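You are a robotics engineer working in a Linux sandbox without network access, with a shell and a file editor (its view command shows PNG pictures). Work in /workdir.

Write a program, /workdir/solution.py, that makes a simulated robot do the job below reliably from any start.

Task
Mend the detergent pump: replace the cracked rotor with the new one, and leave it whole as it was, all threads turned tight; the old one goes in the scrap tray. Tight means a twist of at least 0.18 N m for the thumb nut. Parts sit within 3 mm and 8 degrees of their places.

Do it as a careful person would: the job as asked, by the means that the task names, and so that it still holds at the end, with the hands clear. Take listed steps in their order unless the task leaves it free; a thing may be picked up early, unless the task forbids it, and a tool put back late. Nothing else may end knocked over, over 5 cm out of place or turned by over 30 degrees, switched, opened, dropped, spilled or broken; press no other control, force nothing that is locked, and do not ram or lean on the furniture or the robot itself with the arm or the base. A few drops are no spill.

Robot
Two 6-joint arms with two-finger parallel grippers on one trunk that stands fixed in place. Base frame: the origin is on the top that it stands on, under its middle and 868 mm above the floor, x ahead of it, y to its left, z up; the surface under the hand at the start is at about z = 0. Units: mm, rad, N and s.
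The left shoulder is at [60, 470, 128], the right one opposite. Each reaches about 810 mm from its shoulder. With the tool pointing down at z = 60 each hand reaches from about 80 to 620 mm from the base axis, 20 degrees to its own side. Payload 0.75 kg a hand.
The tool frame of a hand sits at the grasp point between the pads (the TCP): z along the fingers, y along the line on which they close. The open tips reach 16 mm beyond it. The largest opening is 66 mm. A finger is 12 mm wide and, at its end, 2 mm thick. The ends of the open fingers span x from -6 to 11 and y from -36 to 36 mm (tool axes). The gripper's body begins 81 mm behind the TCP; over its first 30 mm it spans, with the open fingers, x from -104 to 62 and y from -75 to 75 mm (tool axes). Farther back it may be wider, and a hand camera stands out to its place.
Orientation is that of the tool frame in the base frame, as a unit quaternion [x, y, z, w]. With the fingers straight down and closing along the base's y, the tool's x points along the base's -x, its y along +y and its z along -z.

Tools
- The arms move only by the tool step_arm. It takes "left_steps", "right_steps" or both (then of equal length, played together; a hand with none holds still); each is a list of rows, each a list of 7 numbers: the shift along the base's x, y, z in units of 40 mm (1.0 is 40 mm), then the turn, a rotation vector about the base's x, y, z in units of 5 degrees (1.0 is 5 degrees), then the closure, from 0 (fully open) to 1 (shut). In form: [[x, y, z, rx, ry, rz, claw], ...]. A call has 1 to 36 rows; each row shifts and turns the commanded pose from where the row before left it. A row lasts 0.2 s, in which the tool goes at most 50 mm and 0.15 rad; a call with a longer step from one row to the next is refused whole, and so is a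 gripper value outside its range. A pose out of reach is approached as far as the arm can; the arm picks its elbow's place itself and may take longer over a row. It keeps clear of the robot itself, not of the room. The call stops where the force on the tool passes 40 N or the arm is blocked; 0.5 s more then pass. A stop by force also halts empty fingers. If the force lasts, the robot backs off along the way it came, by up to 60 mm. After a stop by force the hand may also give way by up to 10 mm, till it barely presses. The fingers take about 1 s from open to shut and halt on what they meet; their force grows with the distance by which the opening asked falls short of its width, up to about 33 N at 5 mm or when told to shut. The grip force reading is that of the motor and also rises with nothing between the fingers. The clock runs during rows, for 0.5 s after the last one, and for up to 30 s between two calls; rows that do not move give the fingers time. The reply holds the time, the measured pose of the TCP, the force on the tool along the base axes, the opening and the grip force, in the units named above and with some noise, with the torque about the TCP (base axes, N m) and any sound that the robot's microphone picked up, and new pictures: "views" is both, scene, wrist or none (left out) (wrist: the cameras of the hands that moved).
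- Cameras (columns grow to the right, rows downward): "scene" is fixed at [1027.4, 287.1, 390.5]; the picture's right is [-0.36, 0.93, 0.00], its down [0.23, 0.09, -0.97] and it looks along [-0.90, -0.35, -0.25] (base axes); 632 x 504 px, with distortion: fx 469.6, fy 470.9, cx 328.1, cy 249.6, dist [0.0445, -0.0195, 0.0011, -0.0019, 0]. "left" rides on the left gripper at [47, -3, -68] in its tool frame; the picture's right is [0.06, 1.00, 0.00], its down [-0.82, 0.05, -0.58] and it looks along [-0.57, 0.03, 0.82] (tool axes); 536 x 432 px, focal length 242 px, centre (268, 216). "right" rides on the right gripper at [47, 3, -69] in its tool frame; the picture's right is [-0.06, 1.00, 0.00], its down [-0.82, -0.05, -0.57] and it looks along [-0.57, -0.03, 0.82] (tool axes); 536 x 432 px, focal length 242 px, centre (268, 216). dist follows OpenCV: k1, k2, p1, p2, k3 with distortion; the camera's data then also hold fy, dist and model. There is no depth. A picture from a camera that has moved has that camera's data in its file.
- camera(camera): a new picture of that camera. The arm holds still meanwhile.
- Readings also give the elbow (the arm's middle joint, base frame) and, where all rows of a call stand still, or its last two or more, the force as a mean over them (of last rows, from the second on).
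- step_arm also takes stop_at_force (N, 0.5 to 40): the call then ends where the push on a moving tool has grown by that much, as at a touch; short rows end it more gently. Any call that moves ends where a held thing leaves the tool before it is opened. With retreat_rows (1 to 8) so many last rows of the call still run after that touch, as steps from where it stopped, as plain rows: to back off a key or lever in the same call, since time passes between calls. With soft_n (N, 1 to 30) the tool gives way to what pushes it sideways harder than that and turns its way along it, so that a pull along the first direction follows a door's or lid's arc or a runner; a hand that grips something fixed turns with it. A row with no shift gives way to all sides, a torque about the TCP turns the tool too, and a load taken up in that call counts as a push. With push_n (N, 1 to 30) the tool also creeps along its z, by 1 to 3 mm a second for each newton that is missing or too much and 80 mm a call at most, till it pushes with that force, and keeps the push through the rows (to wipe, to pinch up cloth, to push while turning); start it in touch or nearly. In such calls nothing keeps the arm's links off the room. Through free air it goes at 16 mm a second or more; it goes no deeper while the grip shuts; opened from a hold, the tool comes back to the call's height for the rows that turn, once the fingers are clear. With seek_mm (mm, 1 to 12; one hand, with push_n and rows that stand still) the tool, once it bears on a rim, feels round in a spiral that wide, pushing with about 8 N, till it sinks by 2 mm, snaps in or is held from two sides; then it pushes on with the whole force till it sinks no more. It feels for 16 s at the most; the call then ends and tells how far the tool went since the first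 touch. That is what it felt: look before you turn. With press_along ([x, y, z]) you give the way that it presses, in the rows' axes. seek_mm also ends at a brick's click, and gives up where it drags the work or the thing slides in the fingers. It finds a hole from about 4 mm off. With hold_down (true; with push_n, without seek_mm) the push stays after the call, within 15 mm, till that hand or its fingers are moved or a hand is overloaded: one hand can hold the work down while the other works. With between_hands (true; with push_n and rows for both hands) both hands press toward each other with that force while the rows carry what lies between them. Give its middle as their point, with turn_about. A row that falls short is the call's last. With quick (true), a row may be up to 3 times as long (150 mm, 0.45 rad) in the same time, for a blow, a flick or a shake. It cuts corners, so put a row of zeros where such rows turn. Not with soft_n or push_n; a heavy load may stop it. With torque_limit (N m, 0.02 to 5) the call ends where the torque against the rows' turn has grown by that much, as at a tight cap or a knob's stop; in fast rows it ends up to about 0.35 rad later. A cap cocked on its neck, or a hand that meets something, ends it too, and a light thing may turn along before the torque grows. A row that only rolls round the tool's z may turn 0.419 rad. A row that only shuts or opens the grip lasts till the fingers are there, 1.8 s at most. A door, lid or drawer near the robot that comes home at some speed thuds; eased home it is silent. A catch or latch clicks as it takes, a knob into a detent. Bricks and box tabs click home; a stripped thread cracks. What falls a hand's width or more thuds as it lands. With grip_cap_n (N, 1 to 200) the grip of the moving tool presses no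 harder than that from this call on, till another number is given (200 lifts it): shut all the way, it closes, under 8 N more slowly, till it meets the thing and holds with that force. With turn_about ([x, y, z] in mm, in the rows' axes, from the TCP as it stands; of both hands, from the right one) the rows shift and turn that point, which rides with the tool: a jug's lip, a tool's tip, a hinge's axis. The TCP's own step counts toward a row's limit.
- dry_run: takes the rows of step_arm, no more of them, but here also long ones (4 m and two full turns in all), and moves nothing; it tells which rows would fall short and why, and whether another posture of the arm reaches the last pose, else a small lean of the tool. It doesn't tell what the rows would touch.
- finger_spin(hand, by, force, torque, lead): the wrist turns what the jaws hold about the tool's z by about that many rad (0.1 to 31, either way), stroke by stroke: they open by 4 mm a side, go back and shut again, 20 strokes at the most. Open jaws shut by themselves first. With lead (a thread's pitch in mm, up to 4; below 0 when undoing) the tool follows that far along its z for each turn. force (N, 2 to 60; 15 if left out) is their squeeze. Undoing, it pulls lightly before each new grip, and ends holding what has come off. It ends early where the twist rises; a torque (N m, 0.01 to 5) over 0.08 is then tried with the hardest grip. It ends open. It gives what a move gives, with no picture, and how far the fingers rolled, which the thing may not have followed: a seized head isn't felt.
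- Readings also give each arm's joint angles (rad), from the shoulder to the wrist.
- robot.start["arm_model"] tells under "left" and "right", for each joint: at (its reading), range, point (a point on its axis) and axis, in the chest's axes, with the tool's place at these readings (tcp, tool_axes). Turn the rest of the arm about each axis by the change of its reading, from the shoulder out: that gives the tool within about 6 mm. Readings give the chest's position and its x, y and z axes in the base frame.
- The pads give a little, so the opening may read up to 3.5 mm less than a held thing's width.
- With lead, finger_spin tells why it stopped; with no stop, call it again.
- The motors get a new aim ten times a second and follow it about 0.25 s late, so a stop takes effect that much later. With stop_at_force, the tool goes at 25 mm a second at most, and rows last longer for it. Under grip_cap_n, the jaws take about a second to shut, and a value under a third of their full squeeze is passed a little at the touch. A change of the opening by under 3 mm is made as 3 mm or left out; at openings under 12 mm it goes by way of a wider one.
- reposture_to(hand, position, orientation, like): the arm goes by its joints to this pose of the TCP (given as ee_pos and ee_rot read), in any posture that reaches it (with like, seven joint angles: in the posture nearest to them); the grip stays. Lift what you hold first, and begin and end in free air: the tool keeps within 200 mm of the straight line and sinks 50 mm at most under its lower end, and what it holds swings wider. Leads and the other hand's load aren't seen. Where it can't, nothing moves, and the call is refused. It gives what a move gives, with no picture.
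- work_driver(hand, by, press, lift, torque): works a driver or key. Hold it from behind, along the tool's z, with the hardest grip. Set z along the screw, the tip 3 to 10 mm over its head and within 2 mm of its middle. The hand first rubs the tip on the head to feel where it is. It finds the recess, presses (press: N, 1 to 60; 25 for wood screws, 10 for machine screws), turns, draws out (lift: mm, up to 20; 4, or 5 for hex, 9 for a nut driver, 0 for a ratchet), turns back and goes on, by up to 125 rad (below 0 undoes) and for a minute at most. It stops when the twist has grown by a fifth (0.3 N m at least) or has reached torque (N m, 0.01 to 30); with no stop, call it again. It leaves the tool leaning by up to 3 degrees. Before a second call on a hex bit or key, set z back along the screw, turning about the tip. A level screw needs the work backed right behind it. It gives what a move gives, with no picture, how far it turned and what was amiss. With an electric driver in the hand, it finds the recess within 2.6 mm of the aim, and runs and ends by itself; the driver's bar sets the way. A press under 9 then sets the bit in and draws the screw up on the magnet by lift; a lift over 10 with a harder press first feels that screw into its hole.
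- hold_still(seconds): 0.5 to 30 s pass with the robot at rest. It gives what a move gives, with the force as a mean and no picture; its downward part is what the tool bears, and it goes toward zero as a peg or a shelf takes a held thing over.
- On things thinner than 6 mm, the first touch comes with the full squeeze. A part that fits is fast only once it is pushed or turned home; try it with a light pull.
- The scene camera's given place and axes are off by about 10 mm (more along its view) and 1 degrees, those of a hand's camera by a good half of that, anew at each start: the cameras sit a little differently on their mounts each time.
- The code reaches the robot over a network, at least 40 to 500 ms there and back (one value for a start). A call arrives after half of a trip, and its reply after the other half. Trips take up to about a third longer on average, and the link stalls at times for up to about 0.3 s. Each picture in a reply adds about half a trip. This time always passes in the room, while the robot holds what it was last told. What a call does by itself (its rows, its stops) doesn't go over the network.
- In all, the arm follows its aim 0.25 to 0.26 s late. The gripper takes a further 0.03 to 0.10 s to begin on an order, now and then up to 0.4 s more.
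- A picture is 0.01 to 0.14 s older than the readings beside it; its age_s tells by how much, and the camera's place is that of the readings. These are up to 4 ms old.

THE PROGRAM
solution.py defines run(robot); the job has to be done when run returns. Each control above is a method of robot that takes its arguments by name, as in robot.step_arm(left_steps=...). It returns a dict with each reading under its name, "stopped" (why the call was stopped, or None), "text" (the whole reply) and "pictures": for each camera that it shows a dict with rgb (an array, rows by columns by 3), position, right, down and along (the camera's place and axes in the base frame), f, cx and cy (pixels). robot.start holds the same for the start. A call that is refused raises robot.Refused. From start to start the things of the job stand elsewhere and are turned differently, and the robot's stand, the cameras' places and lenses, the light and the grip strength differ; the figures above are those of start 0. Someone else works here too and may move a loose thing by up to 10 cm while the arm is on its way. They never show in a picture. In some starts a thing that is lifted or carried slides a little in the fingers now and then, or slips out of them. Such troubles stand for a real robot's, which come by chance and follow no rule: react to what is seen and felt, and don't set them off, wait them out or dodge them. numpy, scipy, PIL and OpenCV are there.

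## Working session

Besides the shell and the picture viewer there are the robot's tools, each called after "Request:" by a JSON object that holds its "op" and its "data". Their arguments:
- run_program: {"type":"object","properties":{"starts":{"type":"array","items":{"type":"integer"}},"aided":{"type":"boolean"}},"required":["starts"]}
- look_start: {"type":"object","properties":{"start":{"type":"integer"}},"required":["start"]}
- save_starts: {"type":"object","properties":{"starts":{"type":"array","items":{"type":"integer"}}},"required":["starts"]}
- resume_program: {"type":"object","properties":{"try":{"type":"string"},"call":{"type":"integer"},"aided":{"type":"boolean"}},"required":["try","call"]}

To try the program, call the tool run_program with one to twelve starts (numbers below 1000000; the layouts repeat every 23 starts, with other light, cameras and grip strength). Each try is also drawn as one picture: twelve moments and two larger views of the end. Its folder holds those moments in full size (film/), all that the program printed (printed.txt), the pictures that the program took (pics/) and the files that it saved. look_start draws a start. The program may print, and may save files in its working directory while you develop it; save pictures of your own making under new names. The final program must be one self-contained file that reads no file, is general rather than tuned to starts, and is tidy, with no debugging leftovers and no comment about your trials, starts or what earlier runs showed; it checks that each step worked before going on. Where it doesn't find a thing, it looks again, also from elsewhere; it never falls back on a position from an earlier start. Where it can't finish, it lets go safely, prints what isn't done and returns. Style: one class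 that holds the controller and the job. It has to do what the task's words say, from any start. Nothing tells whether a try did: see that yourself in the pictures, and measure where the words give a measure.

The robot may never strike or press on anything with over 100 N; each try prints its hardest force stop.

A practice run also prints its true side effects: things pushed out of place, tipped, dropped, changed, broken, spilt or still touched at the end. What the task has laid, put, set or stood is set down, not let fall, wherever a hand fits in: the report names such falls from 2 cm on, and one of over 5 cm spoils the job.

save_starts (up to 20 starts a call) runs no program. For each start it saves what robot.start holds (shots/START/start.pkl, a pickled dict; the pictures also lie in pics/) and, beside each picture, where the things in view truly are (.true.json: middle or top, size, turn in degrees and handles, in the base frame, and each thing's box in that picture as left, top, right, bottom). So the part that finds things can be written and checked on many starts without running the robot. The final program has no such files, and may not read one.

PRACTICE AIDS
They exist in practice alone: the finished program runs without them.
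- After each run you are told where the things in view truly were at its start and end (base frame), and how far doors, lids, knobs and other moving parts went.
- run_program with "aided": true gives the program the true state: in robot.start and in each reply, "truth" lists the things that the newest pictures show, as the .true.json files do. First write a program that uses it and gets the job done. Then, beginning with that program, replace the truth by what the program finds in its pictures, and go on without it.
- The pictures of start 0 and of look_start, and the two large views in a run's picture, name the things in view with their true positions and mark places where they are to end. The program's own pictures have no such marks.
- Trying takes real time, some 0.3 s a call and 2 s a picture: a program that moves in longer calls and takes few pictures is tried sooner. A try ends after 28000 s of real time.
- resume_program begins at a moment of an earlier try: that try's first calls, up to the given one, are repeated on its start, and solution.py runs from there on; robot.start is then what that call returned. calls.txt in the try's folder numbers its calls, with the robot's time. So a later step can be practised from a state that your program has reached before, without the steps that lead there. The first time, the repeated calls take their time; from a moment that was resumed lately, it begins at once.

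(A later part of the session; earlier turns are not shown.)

```bash
cd /workdir && sed -n 1,420p dev/job.py
```

```text
# ---------------------------------------------------------------- the hand and what is in its way

FULL_OPENING = 66
LEANS = (-0.78, -0.55, -0.3, 0, 0.3, 0.5, 0.66)     # rad about the closing axis; below 0 the camera's side is down
FINGERTIPS = np.array([(x, 0, 16) for x in (-1.7, 9)])
BODY_POINTS = np.array([(x, y, -58) for x in (35, 60) for y in (-15, 0, 15)]
                       + [(x, y, -81) for x in np.linspace(-104, 62, 9) for y in np.linspace(-75, 75, 13)])


def finger_points(opening):
    """Points on the fingers, in the tool frame."""
    return np.array([(x, side * (opening / 2 + y), 16 - back) for back in (0, 6, 12, 18, 25, 33, 42, 54, 66, 80)
                     for x in np.linspace(-1.7 - 0.365 * back, 9 + 0.19 * back, 4)
                     for y in (0, 2 + 0.47 * min(back, 50)) for side in (-1, 1)])


def hold_on(name, turn=0.0, lean=0.0, shift=0.0):
    """A thing's frame in the tool's; without a turn the fingers close across the cover and along a rotor."""
    pads = pose((3 if lean or THINGS[name] is not NUT else 0, 0, 9), (0, np.pi + lean, 0))
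    waist = pose((0, shift, THINGS[name]['waist']))
    return pads @ pose(turn=(0, 0, turn + (np.pi / 2 if name == 'cover' else 0))) @ inverse(waist)


def hold_by_faces(turn=0.0, lean=0.0):
    """A nut's frame in the tool's when the fingers close along its axis."""
    return pose((3, 0, 9), (0, lean, 0)) @ pose(turn=(np.pi / 2 + turn, 0, 0)) @ pose((0, 0, -NUT['size'][2] / 2))


def span(name, hold):
    """How wide a thing is between the fingers."""
    return THINGS[name]['size'][2] if abs(hold[1, 2]) > 0.7 else THINGS[name]['width']


def opening_for(name, hold):
    return min(span(name, hold) + 17, FULL_OPENING)


def lean_of(up):
    """The hand's lean at which this direction of the tool frame points up."""
    return np.arctan2(up[0], -up[2])


def ways_to_hold(name, place):
    """The holds on a thing that lies at a place, each with a weight for what speaks against it."""
    up = place[2, :3]
    level = np.arctan2(-up[1], up[0]) if np.hypot(*up[:2]) > 0.15 else 0
    turns = (0, np.pi) if name == 'cover' else level + np.arange(12) * np.pi / 6
    ways = []
    for turn in turns:
        slope = hold_on(name, turn)[:3, :3] @ up
        leans = [wrapped(lean_of(slope) - lean) for lean in LEANS] + [0] * int(LEANS[0] < lean_of(slope) < LEANS[-1])
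        askew = abs(np.sin(turn)) if 'rotor' in name else 0
        for lean in set(np.round(leans, 2)):
            against = 5 * (abs(lean) > 0.05) + 12 * abs(lean) + 6 * askew + 10 * abs(slope[1])
            if abs(slope[1]) < 0.7 and (name != 'cover' or abs(lean) < 0.7):
                ways += [(against + 0.15 * abs(shift), hold_on(name, turn, lean, shift))
                         for shift in ((0, -14, 14, -28, 28) if name == 'cover' else (0,))]
    if THINGS[name] is NUT and abs(up[2]) < 0.4:
        ways += [(25 + 5 * abs(lean), hold_by_faces(turn, lean_of(hold_by_faces(turn)[:3, :3] @ up) - lean))
                 for turn in (0, np.pi) for lean in LEANS]
    floor = solid(name, place)[:, 2].min()
    for against, hold in sorted(ways, key=lambda way: way[0]):
        hand = place @ inverse(hold)
        too_low = max(0, floor + 1.2 + 2.5 * np.hypot(*hand[2, :2]) - carried(hand, FINGERTIPS)[:, 2].min())
        hold = hold @ pose(-too_low * up)
        if 'rotor' not in name or clearance(finger_points(20), [(hold, (17, 44, 11.5))]) > 0.5:
            yield against, hold


def footprint(name, margin=0):
    """A grid over a thing's foot, in its own frame."""
    reach_x, reach_y = np.array(THINGS[name]['size'][:2]) / 2 + margin
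    return np.array([(x, y, 0) for x in np.linspace(-reach_x, reach_x, 9) for y in np.linspace(-reach_y, reach_y, 13)])


def clearance(points, boxes):
    """The least distance from the points to boxes, each a frame at its foot and a size."""
    least = np.inf
    for frame, size in boxes:
        local = (points - frame[:3, 3]) @ frame[:3, :3] - (0, 0, size[2] / 2)
        beyond = np.abs(local) - np.array(size) / 2
        least = min(least, (np.linalg.norm(np.maximum(beyond, 0), axis=1) + np.minimum(beyond.max(1), 0)).min())
    return least


def boxes_of(name, place):
    if name != 'tray':
        return [(place, THINGS[name]['size'])]
    return [box for side in (-1, 1) for box in ((place @ pose((48 * side, 0, 0)), (4, 80, 25)),
                                                (place @ pose((0, 38 * side, 0)), (100, 4, 25)))]


# ---------------------------------------------------------------- the arm and the job

JOINTS = [0, 1, 3, 4, 5, 6]                                     # the places of the six joints in a reading
DEAD_BAND = np.array([6.5, 8.5, 7.5, 3.5, 3.5, 6]) / 1000       # rad by which friction holds each joint back
STIFFNESS = np.array([5, 5, 5, 1, 1, 1])                        # of the joints, relative
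ROLL_RANGE = 2.85                                               # rad to either side for the last joint
FOLDED = 2.4                                                    # rad of the elbow from which the hand nears the arm
CRUISE = 105                                                    # mm: nothing on or near the pump is as high
TRUNK_ROOM = 175                                                # mm from the trunk's axis at which the hand can roll
PITCH = 1.0                                                     # mm, of the studs' thread
NEARLY_DOWN = 3.6                                               # mm; a nut that has just taken stands 6 mm high
TIGHT, WELL_TIGHT = 0.25, 0.34                                  # N m beyond the wrist's friction
TRIES = 12
LOOKOUTS = ((250, -45), (440, -60), (330, -85), (420, -25), (250, -5), (160, -65), (460, -85),
            (280, -115), (280, 35))                             # mm and degrees from the shoulder
NEARBY = ((0, 0, 0), (7, 0, 0), (-7, 0, 0), (0, 7, 0), (0, -7, 0))
SURVEY_VIEWS = ((0, 0, 35, 190), (0, -10, 90, 200), (0, -10, -90, 200), (2, 10, 0, 160), (-2, 10, 0, 160))

# What the filter holds: the error of the hand's readings (a part that varies with the pose, and a constant one),
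# the error of the camera's mount, and the pump's place.
LOCAL, CONSTANT, MOUNT, PUMP = slice(0, 6), slice(6, 12), slice(12, 18), slice(18, 21)
LOCAL_SIGMA = np.array([0.9, 0.9, 0.9, 0.003, 0.003, 0.003])


def spread(*sigmas):
    return np.diag(np.square(np.array(sigmas, float)))


def hand_error(state):
    return state[LOCAL] + state[CONSTANT]


def as_steps(rows, claw):
    """Rows of shifts (mm) and turns (rad) in the robot's units."""
    return [[float(value) for value in (*row[:3] / 40, *np.degrees(row[3:]) / 5, claw)] for row in rows]


class PumpRepair:
    """Changes the pump's rotor with the left arm and its camera. A step that fails raises RuntimeError."""

    def __init__(self, robot):
        self.robot = robot
        self.reading = robot.start
        model = robot.start['arm_model']['left']
        chest = np.array(robot.start['chest position'])
        self.model_angles = np.array(model['at'])[JOINTS]
        self.pivots = np.array(model['point'])[JOINTS] + chest
        self.axes = np.array(model['axis'])[JOINTS]
        self.axes /= np.linalg.norm(self.axes, axis=1, keepdims=True)
        self.ranges = np.array(model['range'])[JOINTS]
        self.model_tool = pose(model['tcp'] + chest, Rotation.from_matrix(np.transpose(model['tool_axes'])).as_rotvec())
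        self.shoulder = pose((*self.pivots[0, :2], 0))
        self.joints = np.array(robot.start['left_joint angles'])[JOINTS]
        read = self.read_pose()
        self.joints = self.solve(read)
        self.command = self.solve(hand_at(read[:3, 3], heading(read)))
        self.lag = self.command - self.joints       # the command less the place where a joint rests, mid-band
        self.rest = self.command.copy()             # the command that holds the present goal
        self.claw = 0.0

        picture = robot.start['pictures']['left']
        axes = np.c_[picture['right'], picture['down'], picture['along']]
        self.given_mount = inverse(read) @ pose(picture['position'], Rotation.from_matrix(axes).as_rotvec())
        self.gains = None
        self.last_look = read
        self.forget()

        self.rotor, self.has_cover = 'old rotor', True
        self.nuts_on = {nut: 0.0 for nut in STUDS}  # how far each nut on the pump stands above its seat
        self.loose = {}                             # where each thing that lies about was last seen
        self.held = self.hold = None                # the thing in the hand, and its frame in the tool's
        self.lost = None                            # a thing that has to be sought before the work goes on
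        self.vain = []                              # poses of the hand at which picking up has failed
        self.failures = 0                           # of the present step
        self.idle_twists = []                       # what the wrist reads while it turns a free nut on
        self.log, self.snaps = [], {}  #D
        self.rng, self.drop_at, self.drops = np.random.default_rng(int(abs(sum(robot.start['left_ee_pos'])) * 10) + SEED), None, 0  #D

    def note(self, *words):  #D
        fmt = lambda w: np.array2string(np.asarray(w, float), precision=2, suppress_small=True, max_line_width=300) if isinstance(w, (np.ndarray, float, np.floating)) else str(w).replace('np.float64', '')  #D
        with open('notes.txt', 'a') as f:  #D
            f.write(f"{len(self.log):4d} {self.reading['t']:6.1f} " + ' '.join(fmt(w) for w in words) + '\n')  #D
    def show(self, frame):  #D
        local = inverse(self.pump()) @ frame  #D
        up = local[:3, 2] * np.sign(local[2, 2] + 1e-9)  #D
        return np.r_[local[:3, 3], np.degrees([-up[1], up[0], heading(local)])]  #D
    def snap(self):  #D
        import copy  #D
        self.snaps.setdefault(len(self.log), copy.deepcopy({k: v for k, v in self.__dict__.items() if k not in ('robot', 'reading', 'log', 'snaps')}))  #D
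    def arm_drop(self):  #D
        self.drop_at = self.reading['t'] + self.rng.uniform(1, 7.5) if self.rng.random() < DROP and self.drops < MAX_DROPS else None  #D
    def truly(self, name):  #D
        key = {'cover': 'pump cover', 'old rotor': 'cracked rotor', 'tray': 'scrap tray'}.get(name, 'thumb nut' if 'nut' in name else name)  #D
        return [(t['centre'], t['yaw'], t['tilt']) for t in self.reading.get('truth') or [] if t['name'] == key and 'centre' in t]  #D

    # ------------------------------------------------------------ kinematics

    def read_pose(self):
        return pose(self.reading['left_ee_pos'], Rotation.from_quat(self.reading['left_ee_rot']).as_rotvec())

    def forward(self, joints):
        """The tool's frame at these joint angles, and the Jacobian."""
        frame, axes, pivots = np.eye(4), [], []
        for axis, pivot, angle in zip(self.axes, self.pivots, joints - self.model_angles):
            axes.append(frame[:3, :3] @ axis)
            pivots.append(carried(frame, pivot))
            frame = frame @ pose(pivot, axis * angle) @ pose(-pivot)
        frame = frame @ self.model_tool
        return frame, np.c_[np.cross(axes, frame[:3, 3] - np.array(pivots)), axes].T

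    def solve(self, target):
        """The joint angles at which the tool is read at the target."""
        joints = self.joints.copy()
        for _ in range(30):
            frame, jacobian = self.forward(joints)
            twist = (inverse(frame) @ target)[:2, 0]
            if abs(np.arctan2(twist[1], twist[0])) > 0.5:
                joints[5] += np.arctan2(twist[1], twist[0]) * np.sign(jacobian[3:, 5] @ frame[:3, 2])
                continue
            step = np.linalg.lstsq(jacobian, gap(target, frame), rcond=None)[0]
            joints += step / max(1, np.abs(step).max() / 0.3)
            if np.abs(step).max() < 1e-4:
                joints[5] = wrapped(joints[5])
                return joints
        raise RuntimeError('a place is out of reach')

    def hand(self):
        """Where the hand truly is."""
        return nudged(self.read_pose(), hand_error(self.state))

    def mount(self):
        return nudged(self.given_mount, self.state[MOUNT])

    def pump(self, y=0, z=0):
        """The pump's frame, or one that lies so far along it and above the table."""
        x_pump, y_pump, yaw = self.state[PUMP]
        return pose((x_pump, y_pump, 0), (0, 0, yaw)) @ pose((0, y, z))

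    def joints_for(self, target):
        return self.solve(nudged(target, -hand_error(self.state)))

    def bearing(self, frame):
        """The direction in which a frame lies from the shoulder."""
        away = frame[:2, 3] - self.shoulder[:2, 3]
        return np.arctan2(away[1], away[0])

    def outward(self, frame, distance):
        direction = self.bearing(frame)
        return pose((distance * np.cos(direction), distance * np.sin(direction), 0)) @ frame

    def reaches(self, target, roll_range=np.inf):
        """Whether the arm gets to the target with some reach and turn to spare, and with its wrist bent."""
        try:
            joints = self.joints_for(self.outward(target, 15))
        except RuntimeError:
            return False
        inside = (joints > self.ranges[:, 0] + 0.1) & (joints < self.ranges[:, 1] - 0.1)
        return bool(inside[:5].all() and joints[4] > 0.3 and abs(joints[5]) < roll_range)

    def within_reach(self, target):
        """The target, or if the arm can't get there, the nearest pose on the way to the middle of its reach."""
        way = 400 - apart(target, self.shoulder)
        for distance in np.arange(0, abs(way), 15) * np.sign(way):
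            if self.reaches(self.outward(target, distance)):
                return self.outward(target, distance)
        return self.outward(target, way)

    def rolled(self, target, roll):
        """The target, turned about the tool's z till the last joint stands at roll."""
        return target @ pose(turn=(0, 0, self.joints_for(target)[5] - roll))

    def pressing(self, depth):
        """The change of the command that presses straight down, as a sinking by depth mm would."""
        lever = self.forward(self.joints)[1][2]
        return -depth * lever / STIFFNESS / (lever @ (lever / STIFFNESS))

    # ------------------------------------------------------------ motion

    def play(self, rows, **options):
        """Runs rows of shifts (mm) and turns (rad); tells whether no torque limit ended them."""
        rows = as_steps(rows, self.claw)
        for first in range(0, len(rows), 36):
            self.snap()  #D
            dropping = self.held and self.held not in self.nuts_on and self.drop_at and (self.drop_at - self.reading['t']) / 0.2 < min(len(rows), 28)  #D
            if dropping:  #D
                k = max(int((self.drop_at - self.reading['t']) / 0.2), 0)  #D
                rows = (rows + [[0.0] * 7 for _ in range(3)])[:k + 3] + [[0.0] * 6 + [1.0] for _ in range(2)]  #D
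                for r in rows[k:k + 3]: r[6] = max(1 - (self.reading['left_width'] + 9) / 66, 0)  #D
                self.drop_at, self.drops = None, self.drops + 1  #D
            self.reading = self.robot.step_arm(left_steps=rows[first:first + 36], **options)
            entry = {k: v for k, v in self.reading.items() if k not in ('pictures', 'text', 'truth')}  #D
            entry.update(extra=[l for l in self.reading['text'].split('\n') if not l.startswith(('t:', 'left', 'right_', 'chest', 'stops so far'))], rows=len(rows), options=options, truth=self.reading.get('truth'))  #D
            self.log.append(entry)  #D
            if entry['extra'] or entry['stopped']: self.note('   !!', entry['extra'])  #D
            if dropping:  #D
                self.note('DROP', self.held, self.show(self.hand()))  #D
                if not self.reading['stopped']:  #D
                    frame = self.forward(self.command)[0]  #D
                    for r in rows: frame = nudged(frame, np.r_[np.array(r[:3]) * 40, np.radians(np.array(r[3:6]) * 5)])  #D
                    self.joints = self.solve(self.read_pose()); self.command = self.rest = self.solve(frame)  #D
                    raise RuntimeError('dropped')  #D
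            self.joints = self.solve(self.read_pose())
            stop = self.reading['stopped']
            if stop:
                self.command = self.rest = self.joints + self.lag
                if 'torque grew' not in stop:
                    raise RuntimeError(stop.split(';')[0])
                return False
        return True

    def rows_to(self, command, pace):
        """Rows that take the commanded pose to that of these joint angles: a large roll first, then a line."""
        start, end, roll = self.forward(self.command)[0], self.forward(command)[0], command[5] - self.command[5]
        rolls = min(abs(roll), np.linalg.norm(gap(end, start)[3:])) > 0.3 or abs(roll) > np.pi
        spins = int(np.ceil(abs(roll) / 0.41)) * rolls
        rows = [np.r_[0, 0, 0, -start[:3, 2] * roll / spins] for _ in range(spins)]
        way = gap(end, start @ pose(turn=(0, 0, -roll if spins else 0)))
        count = int(np.ceil(max(np.linalg.norm(way[:3]) / pace, np.linalg.norm(way[3:]) / 0.14, 1)))
        return rows + [way / count] * count

    def meets_itself(self, target, opening):
        """Whether the robot's own body keeps the folded arm from a target."""
        command = self.joints_for(target) + self.lag
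        if command[2] < FOLDED or (np.hypot(*target[2, :2]) < 0.2 and apart(target, self.shoulder) > 185):
            return False
        steps = as_steps(self.rows_to(command, 150), 1 - opening / FULL_OPENING)[:36]
        return f' {len(steps)} (row' in self.robot.dry_run(left_steps=steps)['text']

    def drive(self, command, pace=30, **options):
        self.play(self.rows_to(command, pace), **options)
        self.command = command
        self.check_width()

    def follow(self, frames, **options):
        """Takes the commanded pose through these frames, one to a row; tells whether it got to their end."""
        frames = [self.forward(self.command)[0]] + frames
        through = self.play([gap(after, before) for before, after in zip(frames, frames[1:])], **options)
        if through:
            self.command = self.rest = self.solve(frames[-1])
        self.check_width()
        return through

    def move(self, target, tolerance=8.0, pace=30, tries=6):
        """Brings the hand to the target, making up for the joints' friction and learning how they sag."""
        goal, lag = self.joints_for(target), self.lag
        for _ in range(tries):
            need = goal - self.joints
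            way = np.sign(need) * (np.abs(need) > 0.0008)
            self.rest = goal + self.lag
            self.drive(self.rest + way * DEAD_BAND, pace)
            miss = gap(self.hand(), target)
            distance = np.linalg.norm(miss[:3])
            self.note('      move', self.show(target), 'miss', miss[:3], np.degrees(miss[3:]), 'lag', self.lag * 1000, 'F', self.reading['left_contact_force'])  #D
            blocked = distance > 3 and miss[:3] @ self.reading['left_contact_force'] > 15 * distance
            if blocked:
                break
            self.lag = self.lag + 0.6 * np.abs(way) * np.clip(goal - self.joints, -0.015, 0.015)
            self.rest = goal + self.lag
            if np.linalg.norm(miss * (1, 1, 0.5, 30, 30, 15)) < tolerance:
                return
        if distance > 2.2:
            self.lag, self.rest = lag, self.joints + lag
        if distance > 5 and not blocked:
            self.command = self.rest    # the robot drops the part of a command that it can't follow
        if distance > tolerance + 5:
            raise RuntimeError('the hand did not get to its place')

    def touch(self, target, depth=0.0, pace=4):
        """Goes to the target where something may be in the way, and presses on; returns the height left over."""
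        goal = self.joints_for(target)
        need = goal - self.joints
        self.rest = goal + self.lag + self.pressing(depth)
        self.drive(self.rest + np.clip(need / 0.004, -1, 1) * DEAD_BAND, pace)
        miss = gap(self.hand(), target)
        self.note('    touch', self.show(target), depth, 'miss', miss[:3], np.degrees(miss[3:]), 'F', self.reading['left_contact_force'])  #D
        return miss[2]

    def wiggle(self, target, depth, size):
        """Presses toward the target while circling sideways, out to size mm and back; returns the height left."""
        goal = self.joints_for(target) + self.lag + self.pressing(depth)
        sideways = np.linalg.inv(self.forward(goal)[1])[:, :2]
        path = []
        for step, radius in enumerate(np.interp(np.arange(19), (0, 5, 11, 18), (0.3, 1, 1, 0))):
            change = sideways @ (np.cos(1.2 * step), np.sin(1.2 * step))
            path.append(goal + radius * (change * size + np.clip(change / 0.002, -1, 1) * DEAD_BAND))
        self.follow([self.forward(joints)[0] for joints in path])
        miss = gap(self.hand(), target)
        self.note('    wiggle', depth, size, 'miss', miss[:3], np.degrees(miss[3:]), 'F', self.reading['left_contact_force'])  #D
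        return miss[2]

    def set_fingers(self, opening, force=200):
        claw = 1 - opening / FULL_OPENING
        if claw != self.claw or not opening:
            self.claw = claw
            self.drive(self.rest, grip_cap_n=force)
            self.drive(self.rest)
            self.note('    fingers', opening, '->', self.reading['left_width'], self.reading['left_finger_force'])  #D

    def rise(self, height):
        if height > 3:
            self.move(self.within_reach(raised(self.hand(), height)), tolerance=10, pace=20)

    def cruise_level(self, frame):
        """The height at which a hand that is turned like this frame, and what it holds, clear everything."""
        points = np.vstack([FINGERTIPS] + ([solid(self.held, self.hold)] if self.held else []))
        return CRUISE - (points @ frame[2, :3]).min()

    def travel(self, target, tolerance=8.0):
        """Goes to the target over the top of the pump, unless it is close by.

        Large rolls are made away from the trunk, and with a part in the hand over the table rather than the pump.
        """
        level = max(self.cruise_level(self.hand()), self.cruise_level(target))
        way = gap(target, self.hand())
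        pace = 22 if self.held else 35
        if np.linalg.norm(way[:2]) > 12 or np.linalg.norm(way[3:]) > 0.25:
            self.rise(level - self.hand()[2, 3])
            above = self.within_reach(raised(target, level - target[2, 3])) if target[2, 3] < level else target
            if abs(self.joints_for(target)[5] - self.joints[5]) > 0.3:
                from_trunk = apart(self.hand(), pose())
                if self.held and apart(self.hand(), self.pump()) < 50 and apart(above, pose()) > TRUNK_ROOM:
                    self.move(self.rolled(above, self.joints[5]), 15, pace)
                elif from_trunk < TRUNK_ROOM:
                    away = self.hand()[:2, 3] * (TRUNK_ROOM / from_trunk - 1)
                    self.move(self.within_reach(pose((*away, 0)) @ self.hand()), 15, pace)
            if above is not target:
```

```bash
cd /workdir && sed -n 420,860p dev/job.py
```

```text
            if above is not target:
                self.move(above, pace=pace)
        self.move(target, tolerance, pace)

    # ------------------------------------------------------------ seeing

    def forget(self):
        """Starts the filter afresh."""
        self.state = np.zeros(21)
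        self.doubt = spread(*LOCAL_SIGMA, 0.1, 0.1, 3, *[0.06] * 3, 7, 7, 9, *[0.012] * 3, 50, 50, 1)
        self.camera_known = self.pump_known = False

    def look(self, reaches=(8, 5, 3, 2)):
        """A picture from the hand's camera; the held thing and the pump in it update their estimates."""
        self.drive(self.rest, views='wrist')
        picture = self.reading['pictures']['left']
        if self.gains is None:
            self.gains = colour_gains(picture['rgb'])
        view = make_view(picture, self.gains)
        fingers = finger_shape(self.reading['left_width'])
        if not self.camera_known:
            self.calibrate_camera(view, fingers)
        view['hidden'] = silhouettes(view, fingers, inverse(self.mount()))
        self.log[-1].update(held=self.held, hold=self.hold, state=self.state.copy(), doubt=self.doubt.copy(), flags=(self.rotor, self.has_cover, dict(self.nuts_on)), loose=dict(self.loose))  #D
        if self.held:
            self.measure_hold(view)
        way = gap(self.read_pose(), self.last_look)
        kept = 0.95 * np.exp(-np.linalg.norm(way * (1, 1, 1, 20, 20, 20)) / 120)
        self.state[LOCAL] *= kept
        self.doubt[LOCAL] *= kept
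        self.doubt[:, LOCAL] *= kept
        self.doubt[LOCAL, LOCAL] += (1 - kept ** 2) * spread(*LOCAL_SIGMA)
        self.last_look = self.read_pose()
        view['pump seen'] = self.pump_known and self.track_pump(view, reaches)
        view['camera'] = self.hand() @ self.mount()
        self.log[-1].update(state_after=self.state.copy(), hold_after=self.hold)  #D
        return view

    def look_from(self, target):
        """A picture from a target, or from as near to it as the hand gets."""
        with suppress(RuntimeError):
            self.travel(target, tolerance=12)
        return self.look()

    def calibrate_camera(self, view, fingers):
        """Finds from the fingers' outlines how the camera sits on its mount."""
        def frames_of(state):
            return [inverse(nudged(self.given_mount, state[MOUNT]))]

        fits = []
        for shift in [(0, 0, 0)] + list(product((-6, 6), (-6, 6), (-8, 8))):
            start = self.state.copy()
            start[MOUNT][:3] = shift
            fits.append(fit_shape([view], fingers, frames_of, self.state, self.doubt, (30, 20, 12, 6, 3, 2), start))
        state, doubt, _, share = max(fits, key=lambda fit: fit[3])
        self.note('camera', state[MOUNT][:3], np.degrees(state[MOUNT][3:]), share)  #D
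        if share > 0.8:
            self.state, self.doubt, self.camera_known = state, doubt, True

    def fit_pump(self, view, state, reaches):
        read = self.read_pose()

        def frames_of(state):
            camera = nudged(read, hand_error(state)) @ nudged(self.given_mount, state[MOUNT])
            return [inverse(camera) @ pose((*state[PUMP][:2], 0), (0, 0, state[PUMP][2]))]

        shape = pump_shape(self.rotor, self.has_cover, self.nuts_on)
        return fit_shape([view], shape, frames_of, state, self.doubt, reaches)

    def track_pump(self, view, reaches):
        """Corrects the estimate of the hand's pose by the pump's outlines; tells whether they were seen."""
        state, doubt, good, share = self.fit_pump(view, self.state, reaches)
        self.note('    pump', good, share, 'err', hand_error(state)[:3], np.degrees(hand_error(state)[3:6]), 'hand', self.show(nudged(self.read_pose(), hand_error(state))))  #D
        if good < 35 or share < 0.5:
            return False
        self.state, self.doubt = state, doubt
        return True

    def spot_pump(self, view):
        """Looks for the pump anywhere in a picture, starting from the rotor's knob that stands out of its cover."""
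        fits = []
        for pixels in blobs(view, 'orange'):
            knob, breadth, length = patch_of(view, pixels, 77)
            if breadth > 7 and length < 28 and apart(knob, self.shoulder) < 620:
                for yaw in np.arange(-6, 6) * np.pi / 12:
                    state = self.state.copy()
                    state[PUMP] = *knob[:2, 3], yaw
                    fits.append(self.fit_pump(view, state, (14, 10, 8, 6, 4, 3, 2)))
        self.note('spot', [(f[2], round(float(f[3]), 2)) for f in fits])  #D
        fits = [fit for fit in fits if fit[2] > 80 and fit[3] > 0.6]
        if fits:
            self.state, self.doubt, _, _ = max(fits, key=lambda fit: fit[2])
        return bool(fits)

    def pump_outlines(self, view):
        shape = pump_shape(self.rotor, self.has_cover, self.nuts_on)
        return silhouettes(view, shape, inverse(view['camera']) @ self.pump())

    def outlines(self, view, names):
        return [polygon for name in names
                for polygon in silhouettes(view, THINGS[name]['shape'], inverse(view['camera']) @ self.loose[name])]

    def twins(self, name):
        """The other loose things that look just like this one."""
        return [other for other in self.loose if other != name and THINGS[other] is THINGS[name]]

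    def is_twin(self, name, place):
        return any(apart(middle(name, place), middle(name, self.loose[other])) < 14 for other in self.twins(name))

    def measure(self, views, name, guess, doubt, reaches=(14, 9, 5, 3, 2)):
        """Fits a thing's place near a guess; returns it with the count and the share of good outline samples.

        The doubt about the guess is given for its position and its turn; each further view may be a little off.
        """
        def frames_of(numbers):
            shifts = [np.zeros(3), *numbers[6:].reshape(-1, 3)]
            return [to_camera @ pose(shift) @ nudged(guess, numbers) for to_camera, shift in zip(to_cameras, shifts)]

        def in_front(view):
            points = carried(inverse(self.pump()), [middle(name, guess)[:3, 3], view['camera'][:3, 3]])
            return (np.r_[points.min(0) - (45, 60, 50), (-45, -60) - points.max(0)[:2]] > 0).any()

        to_cameras = [inverse(view['camera']) for view in views]
        views = [{**view, 'hidden': view['hidden'] + ([] if in_front(view) else self.pump_outlines(view))
                  + self.outlines(view, self.twins(name))} for view in views]
        sigmas = [*doubt, *[1.3] * 3 * (len(views) - 1)]
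        numbers, _, good, share = fit_shape(views, THINGS[name]['shape'], frames_of, np.zeros(len(sigmas)),
                                            spread(*sigmas), reaches)
        return nudged(guess, numbers), good, share

    def remeasure(self, view, name):
        """Tells whether a loose thing is still about where it was, and notes its place."""
        guess, slant = self.loose[name], np.hypot(*self.hand()[2, :2])
        free_tilt = 0.002 if tilt(guess) < 0.02 else 0.04
        doubt = (7, 7, 1 + 5 * slant, free_tilt, free_tilt, 0.15)
        place, good, share = max((self.measure([view], name, pose(shift) @ guess, doubt) for shift in NEARBY),
                                 key=lambda fit: fit[1] * fit[2])
        self.note('    remeasure', name, self.show(place), good, share)  #D
        if good < 18 or share < 0.55 - 0.2 * slant:
            return False
        self.loose[name] = place
        return True

    def patches(self, view, name):
        """Frames at the patches of a picture that have a thing's colour and about its size."""
        thing = THINGS[name]
        least, breadth, length = sorted(thing['size'])
        known = []
        if thing is NUT:
            known = self.outlines(view, set(self.loose) - {name, 'cover', 'tray'})
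            for nut, height in self.nuts_on.items():
                known += silhouettes(view, NUT_SHAPE, inverse(view['camera']) @ self.nut_seat(nut, height))
        found = []
        for pixels in blobs(view, thing['colour'], known):
            patch, across, along = patch_of(view, pixels, thing['size'][2] / 2)
            sized = 0.4 * least < across < 1.6 * breadth + 20 and 0.35 * length < along < 1.6 * length + 20
            on_panel = clearance(patch_of(view, pixels, 62)[0][None, :3, 3], self.control_panel()) < 0
            if sized and not on_panel and 90 < apart(patch, self.shoulder) < 700:
                found.append(patch)
        return found

    def ways_to_lie(self, view, name, patch):
        """Rough poses in which a thing, on the table or on the pump, would show as this patch."""
        eye = view['camera'][:3, 3]
        for turn, yaw, level in product(THINGS[name]['tilts'], np.arange(8) * np.pi / 4, (0, 50, 68)):
            frame = pose(turn=(0, 0, heading(patch) + yaw)) @ pose(turn=(*turn, 0))
            centre = middle(name, frame)[:3, 3]
            height = level + centre[2] - solid(name, frame)[:, 2].min()
            place = eye + (patch[:3, 3] - eye) * (eye[2] - height) / (eye[2] - patch[2, 3])
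            if not level or (np.abs(carried(inverse(self.pump()), place)[:2]) < (60, 75)).all():
                yield pose(place - centre) @ frame

    def likely_places(self, view, name, guess):
        """The poses of a thing near a guess that fit one picture, the best first."""
        free_tilt = 0.3 if len(THINGS[name]['tilts']) > 1 else 0.002
        fits = [self.measure([view], name, start, (12, 12, 25 * free_tilt + 1, free_tilt, free_tilt, 0.4))
                for patch in self.patches(view, name) if apart(patch, guess) < 70
                for start in self.ways_to_lie(view, name, patch)]
        places = []
        for place, good, share in sorted(fits, key=lambda fit: -fit[1] * fit[2] ** 2):
            differs = all(np.linalg.norm(place[:3, 2:] * (20, 1) - other[:3, 2:] * (20, 1)) > 7 for other in places)
            if good > 12 and share > 0.45 and differs and not self.is_twin(name, place):
                places.append(place)
        return places[:12]

    def best_place(self, views, name, places):
        """Of these poses of a thing, the one on which all pictures agree best; None if they agree on none."""
        free_tilt = 0.2 if len(THINGS[name]['tilts']) > 1 else 0.002
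        fits = [self.measure(views, name, place, (8, 8, 50 * free_tilt + 1, free_tilt, free_tilt, 0.2),
                             (16, 10, 6, 4, 3, 2)) for place in places]
        fits.sort(key=lambda fit: -fit[1] * fit[2] ** 2)
        for place, good, share in fits[:4]: self.note('    candidate', name, middle(name, place)[:3, 3], 'low', solid(name, place)[:, 2].min(), 'tilt', np.degrees(tilt(place)), 'yaw', np.degrees(heading(place)), good, share)  #D
        for place, good, share in fits:
            plausible = -6 < solid(name, place)[:, 2].min() < 86 and not self.is_twin(name, place)
            if good > 35 and share > 0.55 and plausible:
                return self.settled(name, place)
        return None

    def settled(self, name, place):
        """A measured pose made to agree with the table: with nothing to lean on, a nearly level thing lies flat."""
        _, length, height = THINGS[name]['size']
        points = np.vstack([carried(place, footprint(name)), solid(name, place)])
        alone = points[:, 2].min() < 12 and clearance(points, self.obstacles(but=name)) > 8
        if tilt(place) < (0.3 if alone else 6 / length):
            place = middle(name, place) @ pose((0, 0, -height / 2), (0, 0, heading(place)))
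        floor = TRAY_FLOOR if name != 'tray' and self.in_tray(place, 0) else 0
        lowest = solid(name, place)[:, 2].min()
        return raised(place, np.clip(lowest, floor, floor + 1.5 if alone else np.inf) - lowest)

    def holds(self):
        return abs(self.reading['left_width'] - span(self.held, self.hold)) < 4.5

    def check_width(self):
        if self.held and not self.holds():
            raise RuntimeError(f'the {self.held} has left the fingers')

    def measure_hold(self, view):
        """Measures how the held thing sits in the fingers."""
        shape = THINGS[self.held]['shape']
        to_camera = inverse(self.mount())
        free_yaw = 0.05 if 'rotor' in self.held else 0.005
        fits = [fit_shape([view], shape, lambda change: [to_camera @ nudged(self.hold, change)], np.zeros(6),
                          spread(shift, 0.3, shift, 0.006, lean, free_yaw), reaches)
                for shift, lean, reaches in ((1.6, 0.015, (8, 5, 3, 2)), (4, 0.12, (20, 12, 7, 4, 3, 2)))]
        change, _, _, share = fits[0] if fits[0][2] > 0.85 * fits[1][2] else fits[1]
        self.note('    hold', self.held, self.hold[:3, 3], [(f[2], round(float(f[3]), 2), f[0][:3].round(1).tolist(), np.degrees(f[0][3:]).round(1).tolist()) for f in fits])  #D
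        if share > 0.5:
            self.hold = nudged(self.hold, change)
        view['hold seen'] = share > 0.5
        view['hidden'] = view['hidden'] + silhouettes(view, shape, to_camera @ self.hold)

    def is_bare(self, view, points):
        """Whether the picture shows nothing but the table and known things at these points."""
        pixels = project(view, carried(inverse(view['camera']), points))
        border = pixels[hull(pixels)].astype(np.int32)
        region = cv2.fillConvexPoly(np.zeros(view['size'][::-1], np.uint8), border, 1)
        region = without(region, view['hidden'] + self.pump_outlines(view) + self.outlines(view, self.loose), 8)
        self.note('    bare', 100 * colour_mask(view, 'table')[region > 0].mean(), region.sum() / cv2.contourArea(border))  #D
        return region.sum() > 0.5 * cv2.contourArea(border) and colour_mask(view, 'table')[region > 0].mean() > 0.99

    # ------------------------------------------------------------ knowing where things are

    def find_pump(self, targets):
        for target in targets:
            self.forget()
            view = self.look_from(target)
            if self.camera_known and self.spot_pump(view):
                self.pump_known = True
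                return
        raise RuntimeError('the pump was not found')

    def survey(self):
        """Finds the pump, and settles the camera's and the hand's errors on it."""
        self.find_pump(self.lookouts())
        self.find_pump([self.viewpoint(self.pump(), height) for height in (185, 220)])
        seen = 0
        for turn, *position in SURVEY_VIEWS:
            above = pose(self.pump()[:3, 3], (0, 0, self.bearing(self.pump()) + turn))
            self.travel(self.within_reach(above @ hand_at(position, 0)))
            seen += self.look((16, 10, 6, 3, 2))['pump seen']
        self.note('surveyed', seen, self.state[PUMP][:2], np.degrees(self.state[PUMP][2]), 'mount', self.state[MOUNT][:3], np.degrees(self.state[MOUNT][3:]), 'const', self.state[CONSTANT][:3], np.degrees(self.state[CONSTANT][3:]))  #D
        if seen < len(SURVEY_VIEWS) - 1:
            raise RuntimeError('the pump was not seen well enough')
        self.doubt = spread(*LOCAL_SIGMA, *[1e-5] * 15)

    def control_panel(self):
        """Boxes around the machine's control panel and its knobs; a thing that lies against it shows where it ends."""
        panel = self.pump() @ pose((240, 148, 0))
        gaps = [clearance(solid(name, place), [(panel, (80, 225, 64))]) for name, place in self.loose.items()]
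        overlap = -2 * np.clip(min(gaps, default=0), -12, 0)
        return [(panel, (80 - overlap, 225 - overlap, 64)), (panel, (40, 210 - overlap, 86))]

    def obstacles(self, but=None):
        """Boxes around the pump's parts, the arm's foot, the trunk, the panel and the things that lie about."""
        sizes = [(90, 120, 50), (24, 164, 8), (56, 56, 64), (14, 98, 64), (86, 36, 60)]
        sizes += [(14, 14, 78)] * bool(self.rotor) + [(56, 110, NUT_SEAT)] * self.has_cover
        boxes = [(self.pump(), size) for size in sizes] + self.control_panel()
        boxes += [(self.pump(stud), (26, 26, NUT_SEAT + 16 + self.nuts_on[nut]) if nut in self.nuts_on else (7, 7, 83))
                  for nut, stud in STUDS.items()]
        boxes += [(self.shoulder, (190, 190, 20)), (self.shoulder, (110, 110, 200)),
                  (pose(), (96, 96, 50)), (pose(), (70, 70, 100)), (pose(), (50, 64, 600))]
        return boxes + [box for name, place in self.loose.items() if name != but for box in boxes_of(name, place)]

    def viewpoint(self, place, height):
        """A pose of the hand from which the camera looks down on a place."""
        target = self.outward(hand_at((*place[:2, 3], height), self.bearing(place)), 15 - 0.25 * (height - 135))
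        shortfall = max(0, 125 - apart(target, pose()))
        return self.within_reach(pose((*target[:2, 3] / apart(target, pose()) * shortfall, 0)) @ target)

    def side_views(self, place):
        """Poses of the hand from which the camera sees a place at a slant, one from either side."""
        targets, boxes = [], self.obstacles()
        for side in (-1, 1):
            for turn in (1.1, 0.6, 1.7, 0.2):
                facing = pose((*place[:2, 3], 0), (0, 0, self.bearing(place) + side * turn))
                target = facing @ hand_at((-90, 0, CRUISE + 25 + place[2, 3] / 2), 0)
                if self.room_for(target, FULL_OPENING, boxes) > 15:
                    targets.append(target)
                    break
        return targets

    def lookouts(self):
        return [self.shoulder @ pose(turn=(0, 0, np.radians(angle))) @ hand_at((radius, 0, 270), 0)
                for radius, angle in LOOKOUTS]

    def inspect(self, name, guess):
        """Looks at a place from three sides for a thing that may lie there in any way; returns its pose or None."""
        views = [self.look_from(self.viewpoint(guess, 150))]
        places = self.likely_places(views[0], name, guess)
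        self.note('  inspect', name, guess[:3, 3], len(places), self.truly(name))  #D
        if not places:
            return None
        views += [self.look_from(target) for target in self.side_views(middle(name, places[0]))]
        return self.best_place(views, name, places)

    def search(self, name):
        """Finds a thing: from above its last place, then from all round."""
        last, checked = self.loose.get(name, self.pump()), []
        if not self.held:
            self.set_fingers(FULL_OPENING)
        for target in [self.viewpoint(last, 260)] + self.lookouts():
            for patch in sorted(self.patches(self.look_from(target), name), key=lambda patch: apart(patch, last)):
                if sum(apart(patch, other) < 25 for other in checked) > 1:
                    continue
                checked.append(patch)
                place = self.inspect(name, patch)
                if place is not None:
                    self.note('found', name, middle(name, place)[:3, 3], 'tilt', np.degrees(tilt(place)), 'yaw', np.degrees(heading(place)), 'rel', self.show(place)[:3], self.truly(name))  #D
                    self.loose[name] = place if place[:3, 1] @ last[:3, 1] > 0 else place @ pose(turn=(0, 0, np.pi))
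                    return
        raise RuntimeError(f'the {name} was not found')

    def locate(self, name):
        """Looks afresh for a loose thing; returns its place."""
        if name in self.loose:
            if self.remeasure(self.look_from(self.viewpoint(self.loose[name], 150)), name):
                return self.loose[name]
        self.search(name)
        return self.loose[name]

    def lose(self, name, place):
        """Notes that a thing is no longer where it should be, but somewhere near this place."""
        self.nuts_on.pop(name, None)
        self.has_cover &= name != 'cover'
        self.rotor = None if name == self.rotor else self.rotor
        self.lost, self.loose[name] = name, place

    def find_lost(self):
        name = self.lost
        self.search(name)
        self.lost = None
        if name in STUDS and apart(self.loose[name], self.nut_seat(name)) < 3 and tilt(self.loose[name]) < 0.02:
            self.nuts_on[name] = self.loose.pop(name)[2, 3] - NUT_SEAT

    def free_spot(self, name):
        """A place near the pump where a thing can be set down and picked up again, seen to be empty."""
        def awkwardness(spot):
            cramped = max(0, 260 - min(apart(spot, pose()), apart(spot, self.shoulder)))
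            return apart(spot, self.pump()) + cramped

        boxes, refused = self.obstacles(but=self.held), []
        spots = [self.pump() @ pose((x, y, 0), (0, 0, yaw)) for x in range(-180, 151, 15) for y in range(-240, 211, 15)
                 for yaw in ((0, np.pi / 2) if name == 'cover' else (0,))]
        for spot in sorted(spots, key=awkwardness):
            if not 190 < apart(spot, self.shoulder) < 480 or apart(spot, pose()) < TRUNK_ROOM + 5:
                continue
            if clearance(carried(spot, footprint(name)), boxes + refused) < 32:
                continue
            if max(self.room_for(spot @ inverse(hold), opening_for(name, hold), boxes)
                   for hold in (hold_on(name, turn) for turn in (0, np.pi))) < 14:
                continue
            if self.is_bare(self.look_from(self.viewpoint(spot, 220)), carried(spot, footprint(name, 34))):
                self.note('spot for', name, self.show(spot))  #D
                return spot
            refused.append((spot, (1, 1, 1)))
            if len(refused) > 10:
                break
        raise RuntimeError(f'there is no room for the {name}')

    # ------------------------------------------------------------ handling

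    def room_for(self, target, opening, boxes):
        """The clearance of the open hand at a target and on its way there; none if the arm can't get there."""
        slant = np.hypot(*target[2, :2])
        if not self.reaches(target, ROLL_RANGE) or (slant > 0.2 and not self.reaches(target @ pose((0, 0, -45)))):
            return -np.inf
        fingers = carried(raised(target, 4), finger_points(opening))
        body = carried(target, np.vstack([BODY_POINTS, BODY_POINTS - (0, 0, 45)]))
        room = min(clearance(np.vstack([fingers, body]), boxes), body[:, 2].min()) - 6 * slant
        return -np.inf if room > -2 and self.meets_itself(target, opening) else room

    def best_hold(self, name, place):
        """The hold on a thing that needs least turning over, leaves the hand most room and faces the pump."""
        boxes, best = self.obstacles(but=name), (-np.inf, -np.inf, None)
        for against, hold in ways_to_hold(name, place):
            if best[0] > 25 - against:
                break
            target = place @ inverse(hold)
            room = self.room_for(target, opening_for(name, hold), boxes)
            toward = np.tanh((place[:3, 3] - self.pump()[:3, 3]) @ target[:3, 0] / 100)
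            against += 15 * sum(np.linalg.norm(gap(target, other) * (1, 1, 1, 50, 50, 50)) < 25 for other in self.vain)
            merit = 3 * min(room, 6) + 0.4 * min(room, 15) + 20 * min(room - 2, 0) + toward - against
            best = max(best, (merit, room, hold), key=lambda option: option[0])
        self.note('pick', name, self.show(place), 'merit', best[0], 'room', best[1], *(() if best[2] is None else ('hold up', best[2][:3, 2], 'hand lean', lean_of((place @ inverse(best[2]))[2, :3]))))  #D
        return best[2] if best[1] > -2 else None

    def drag_clear(self, name):
        """Sets the shut fingers on a thing that lies too close to something else, and drags it into the open."""
        place, boxes = self.loose[name], self.obstacles(but=name)
        top = raised(middle(name, place), np.min(THINGS[name]['size'] / (np.abs(place[2, :3]) + 1e-6)) / 2)
        turns = [pose(turn=(0, 0, yaw)) for yaw in np.arange(12) * np.pi / 6]
        target = max((top @ turn @ pose(turn=(0, np.pi + lean, 0)) @ pose((-3.5, 0, -16))
                      for turn in turns for lean in LEANS[1:-1]),
                     key=lambda target: min(self.room_for(target, 0, boxes), 6) - 5 * target[2, 2])
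        shift = max((pose(35 * turn[:3, 0]) for turn in turns),
                    key=lambda shift: min(clearance(carried(shift @ place, footprint(name)), boxes),
                                          self.room_for(shift @ target, 0, boxes)))
        self.note('drag', name, self.show(target), shift[:2, 3], 'room', self.room_for(target, 0, boxes), self.truly(name))  #D
        if self.room_for(target, 0, boxes) < -2:
            raise RuntimeError(f'the hand has no room at the {name}')
        self.set_fingers(0)
        self.travel(raised(target, 25), tolerance=2.5)
        self.touch(target, depth=4)
        self.touch(shift @ target, depth=4)
        self.lose(name, shift @ place)
        self.rise(30)

    def grip(self, name, place, hold, force=200, tolerance=1.2):
        """Comes down over a thing whose place is known, and closes the fingers on it."""
        self.move(place @ inverse(hold), tolerance, pace=5)
        if self.reading['left_contact_force'][2] > 14:
            self.touch(raised(self.hand(), 2))
        self.set_fingers(0, force)
        if abs(self.reading['left_width'] - span(name, hold)) > 3.5:
            raise RuntimeError(f'the fingers missed the {name}')
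        self.held, self.hold = name, inverse(self.hand()) @ place
        self.hold[1, 3] = hold[1, 3]
        self.arm_drop()  #D

    def release(self):
        name, self.held = self.held, None
```

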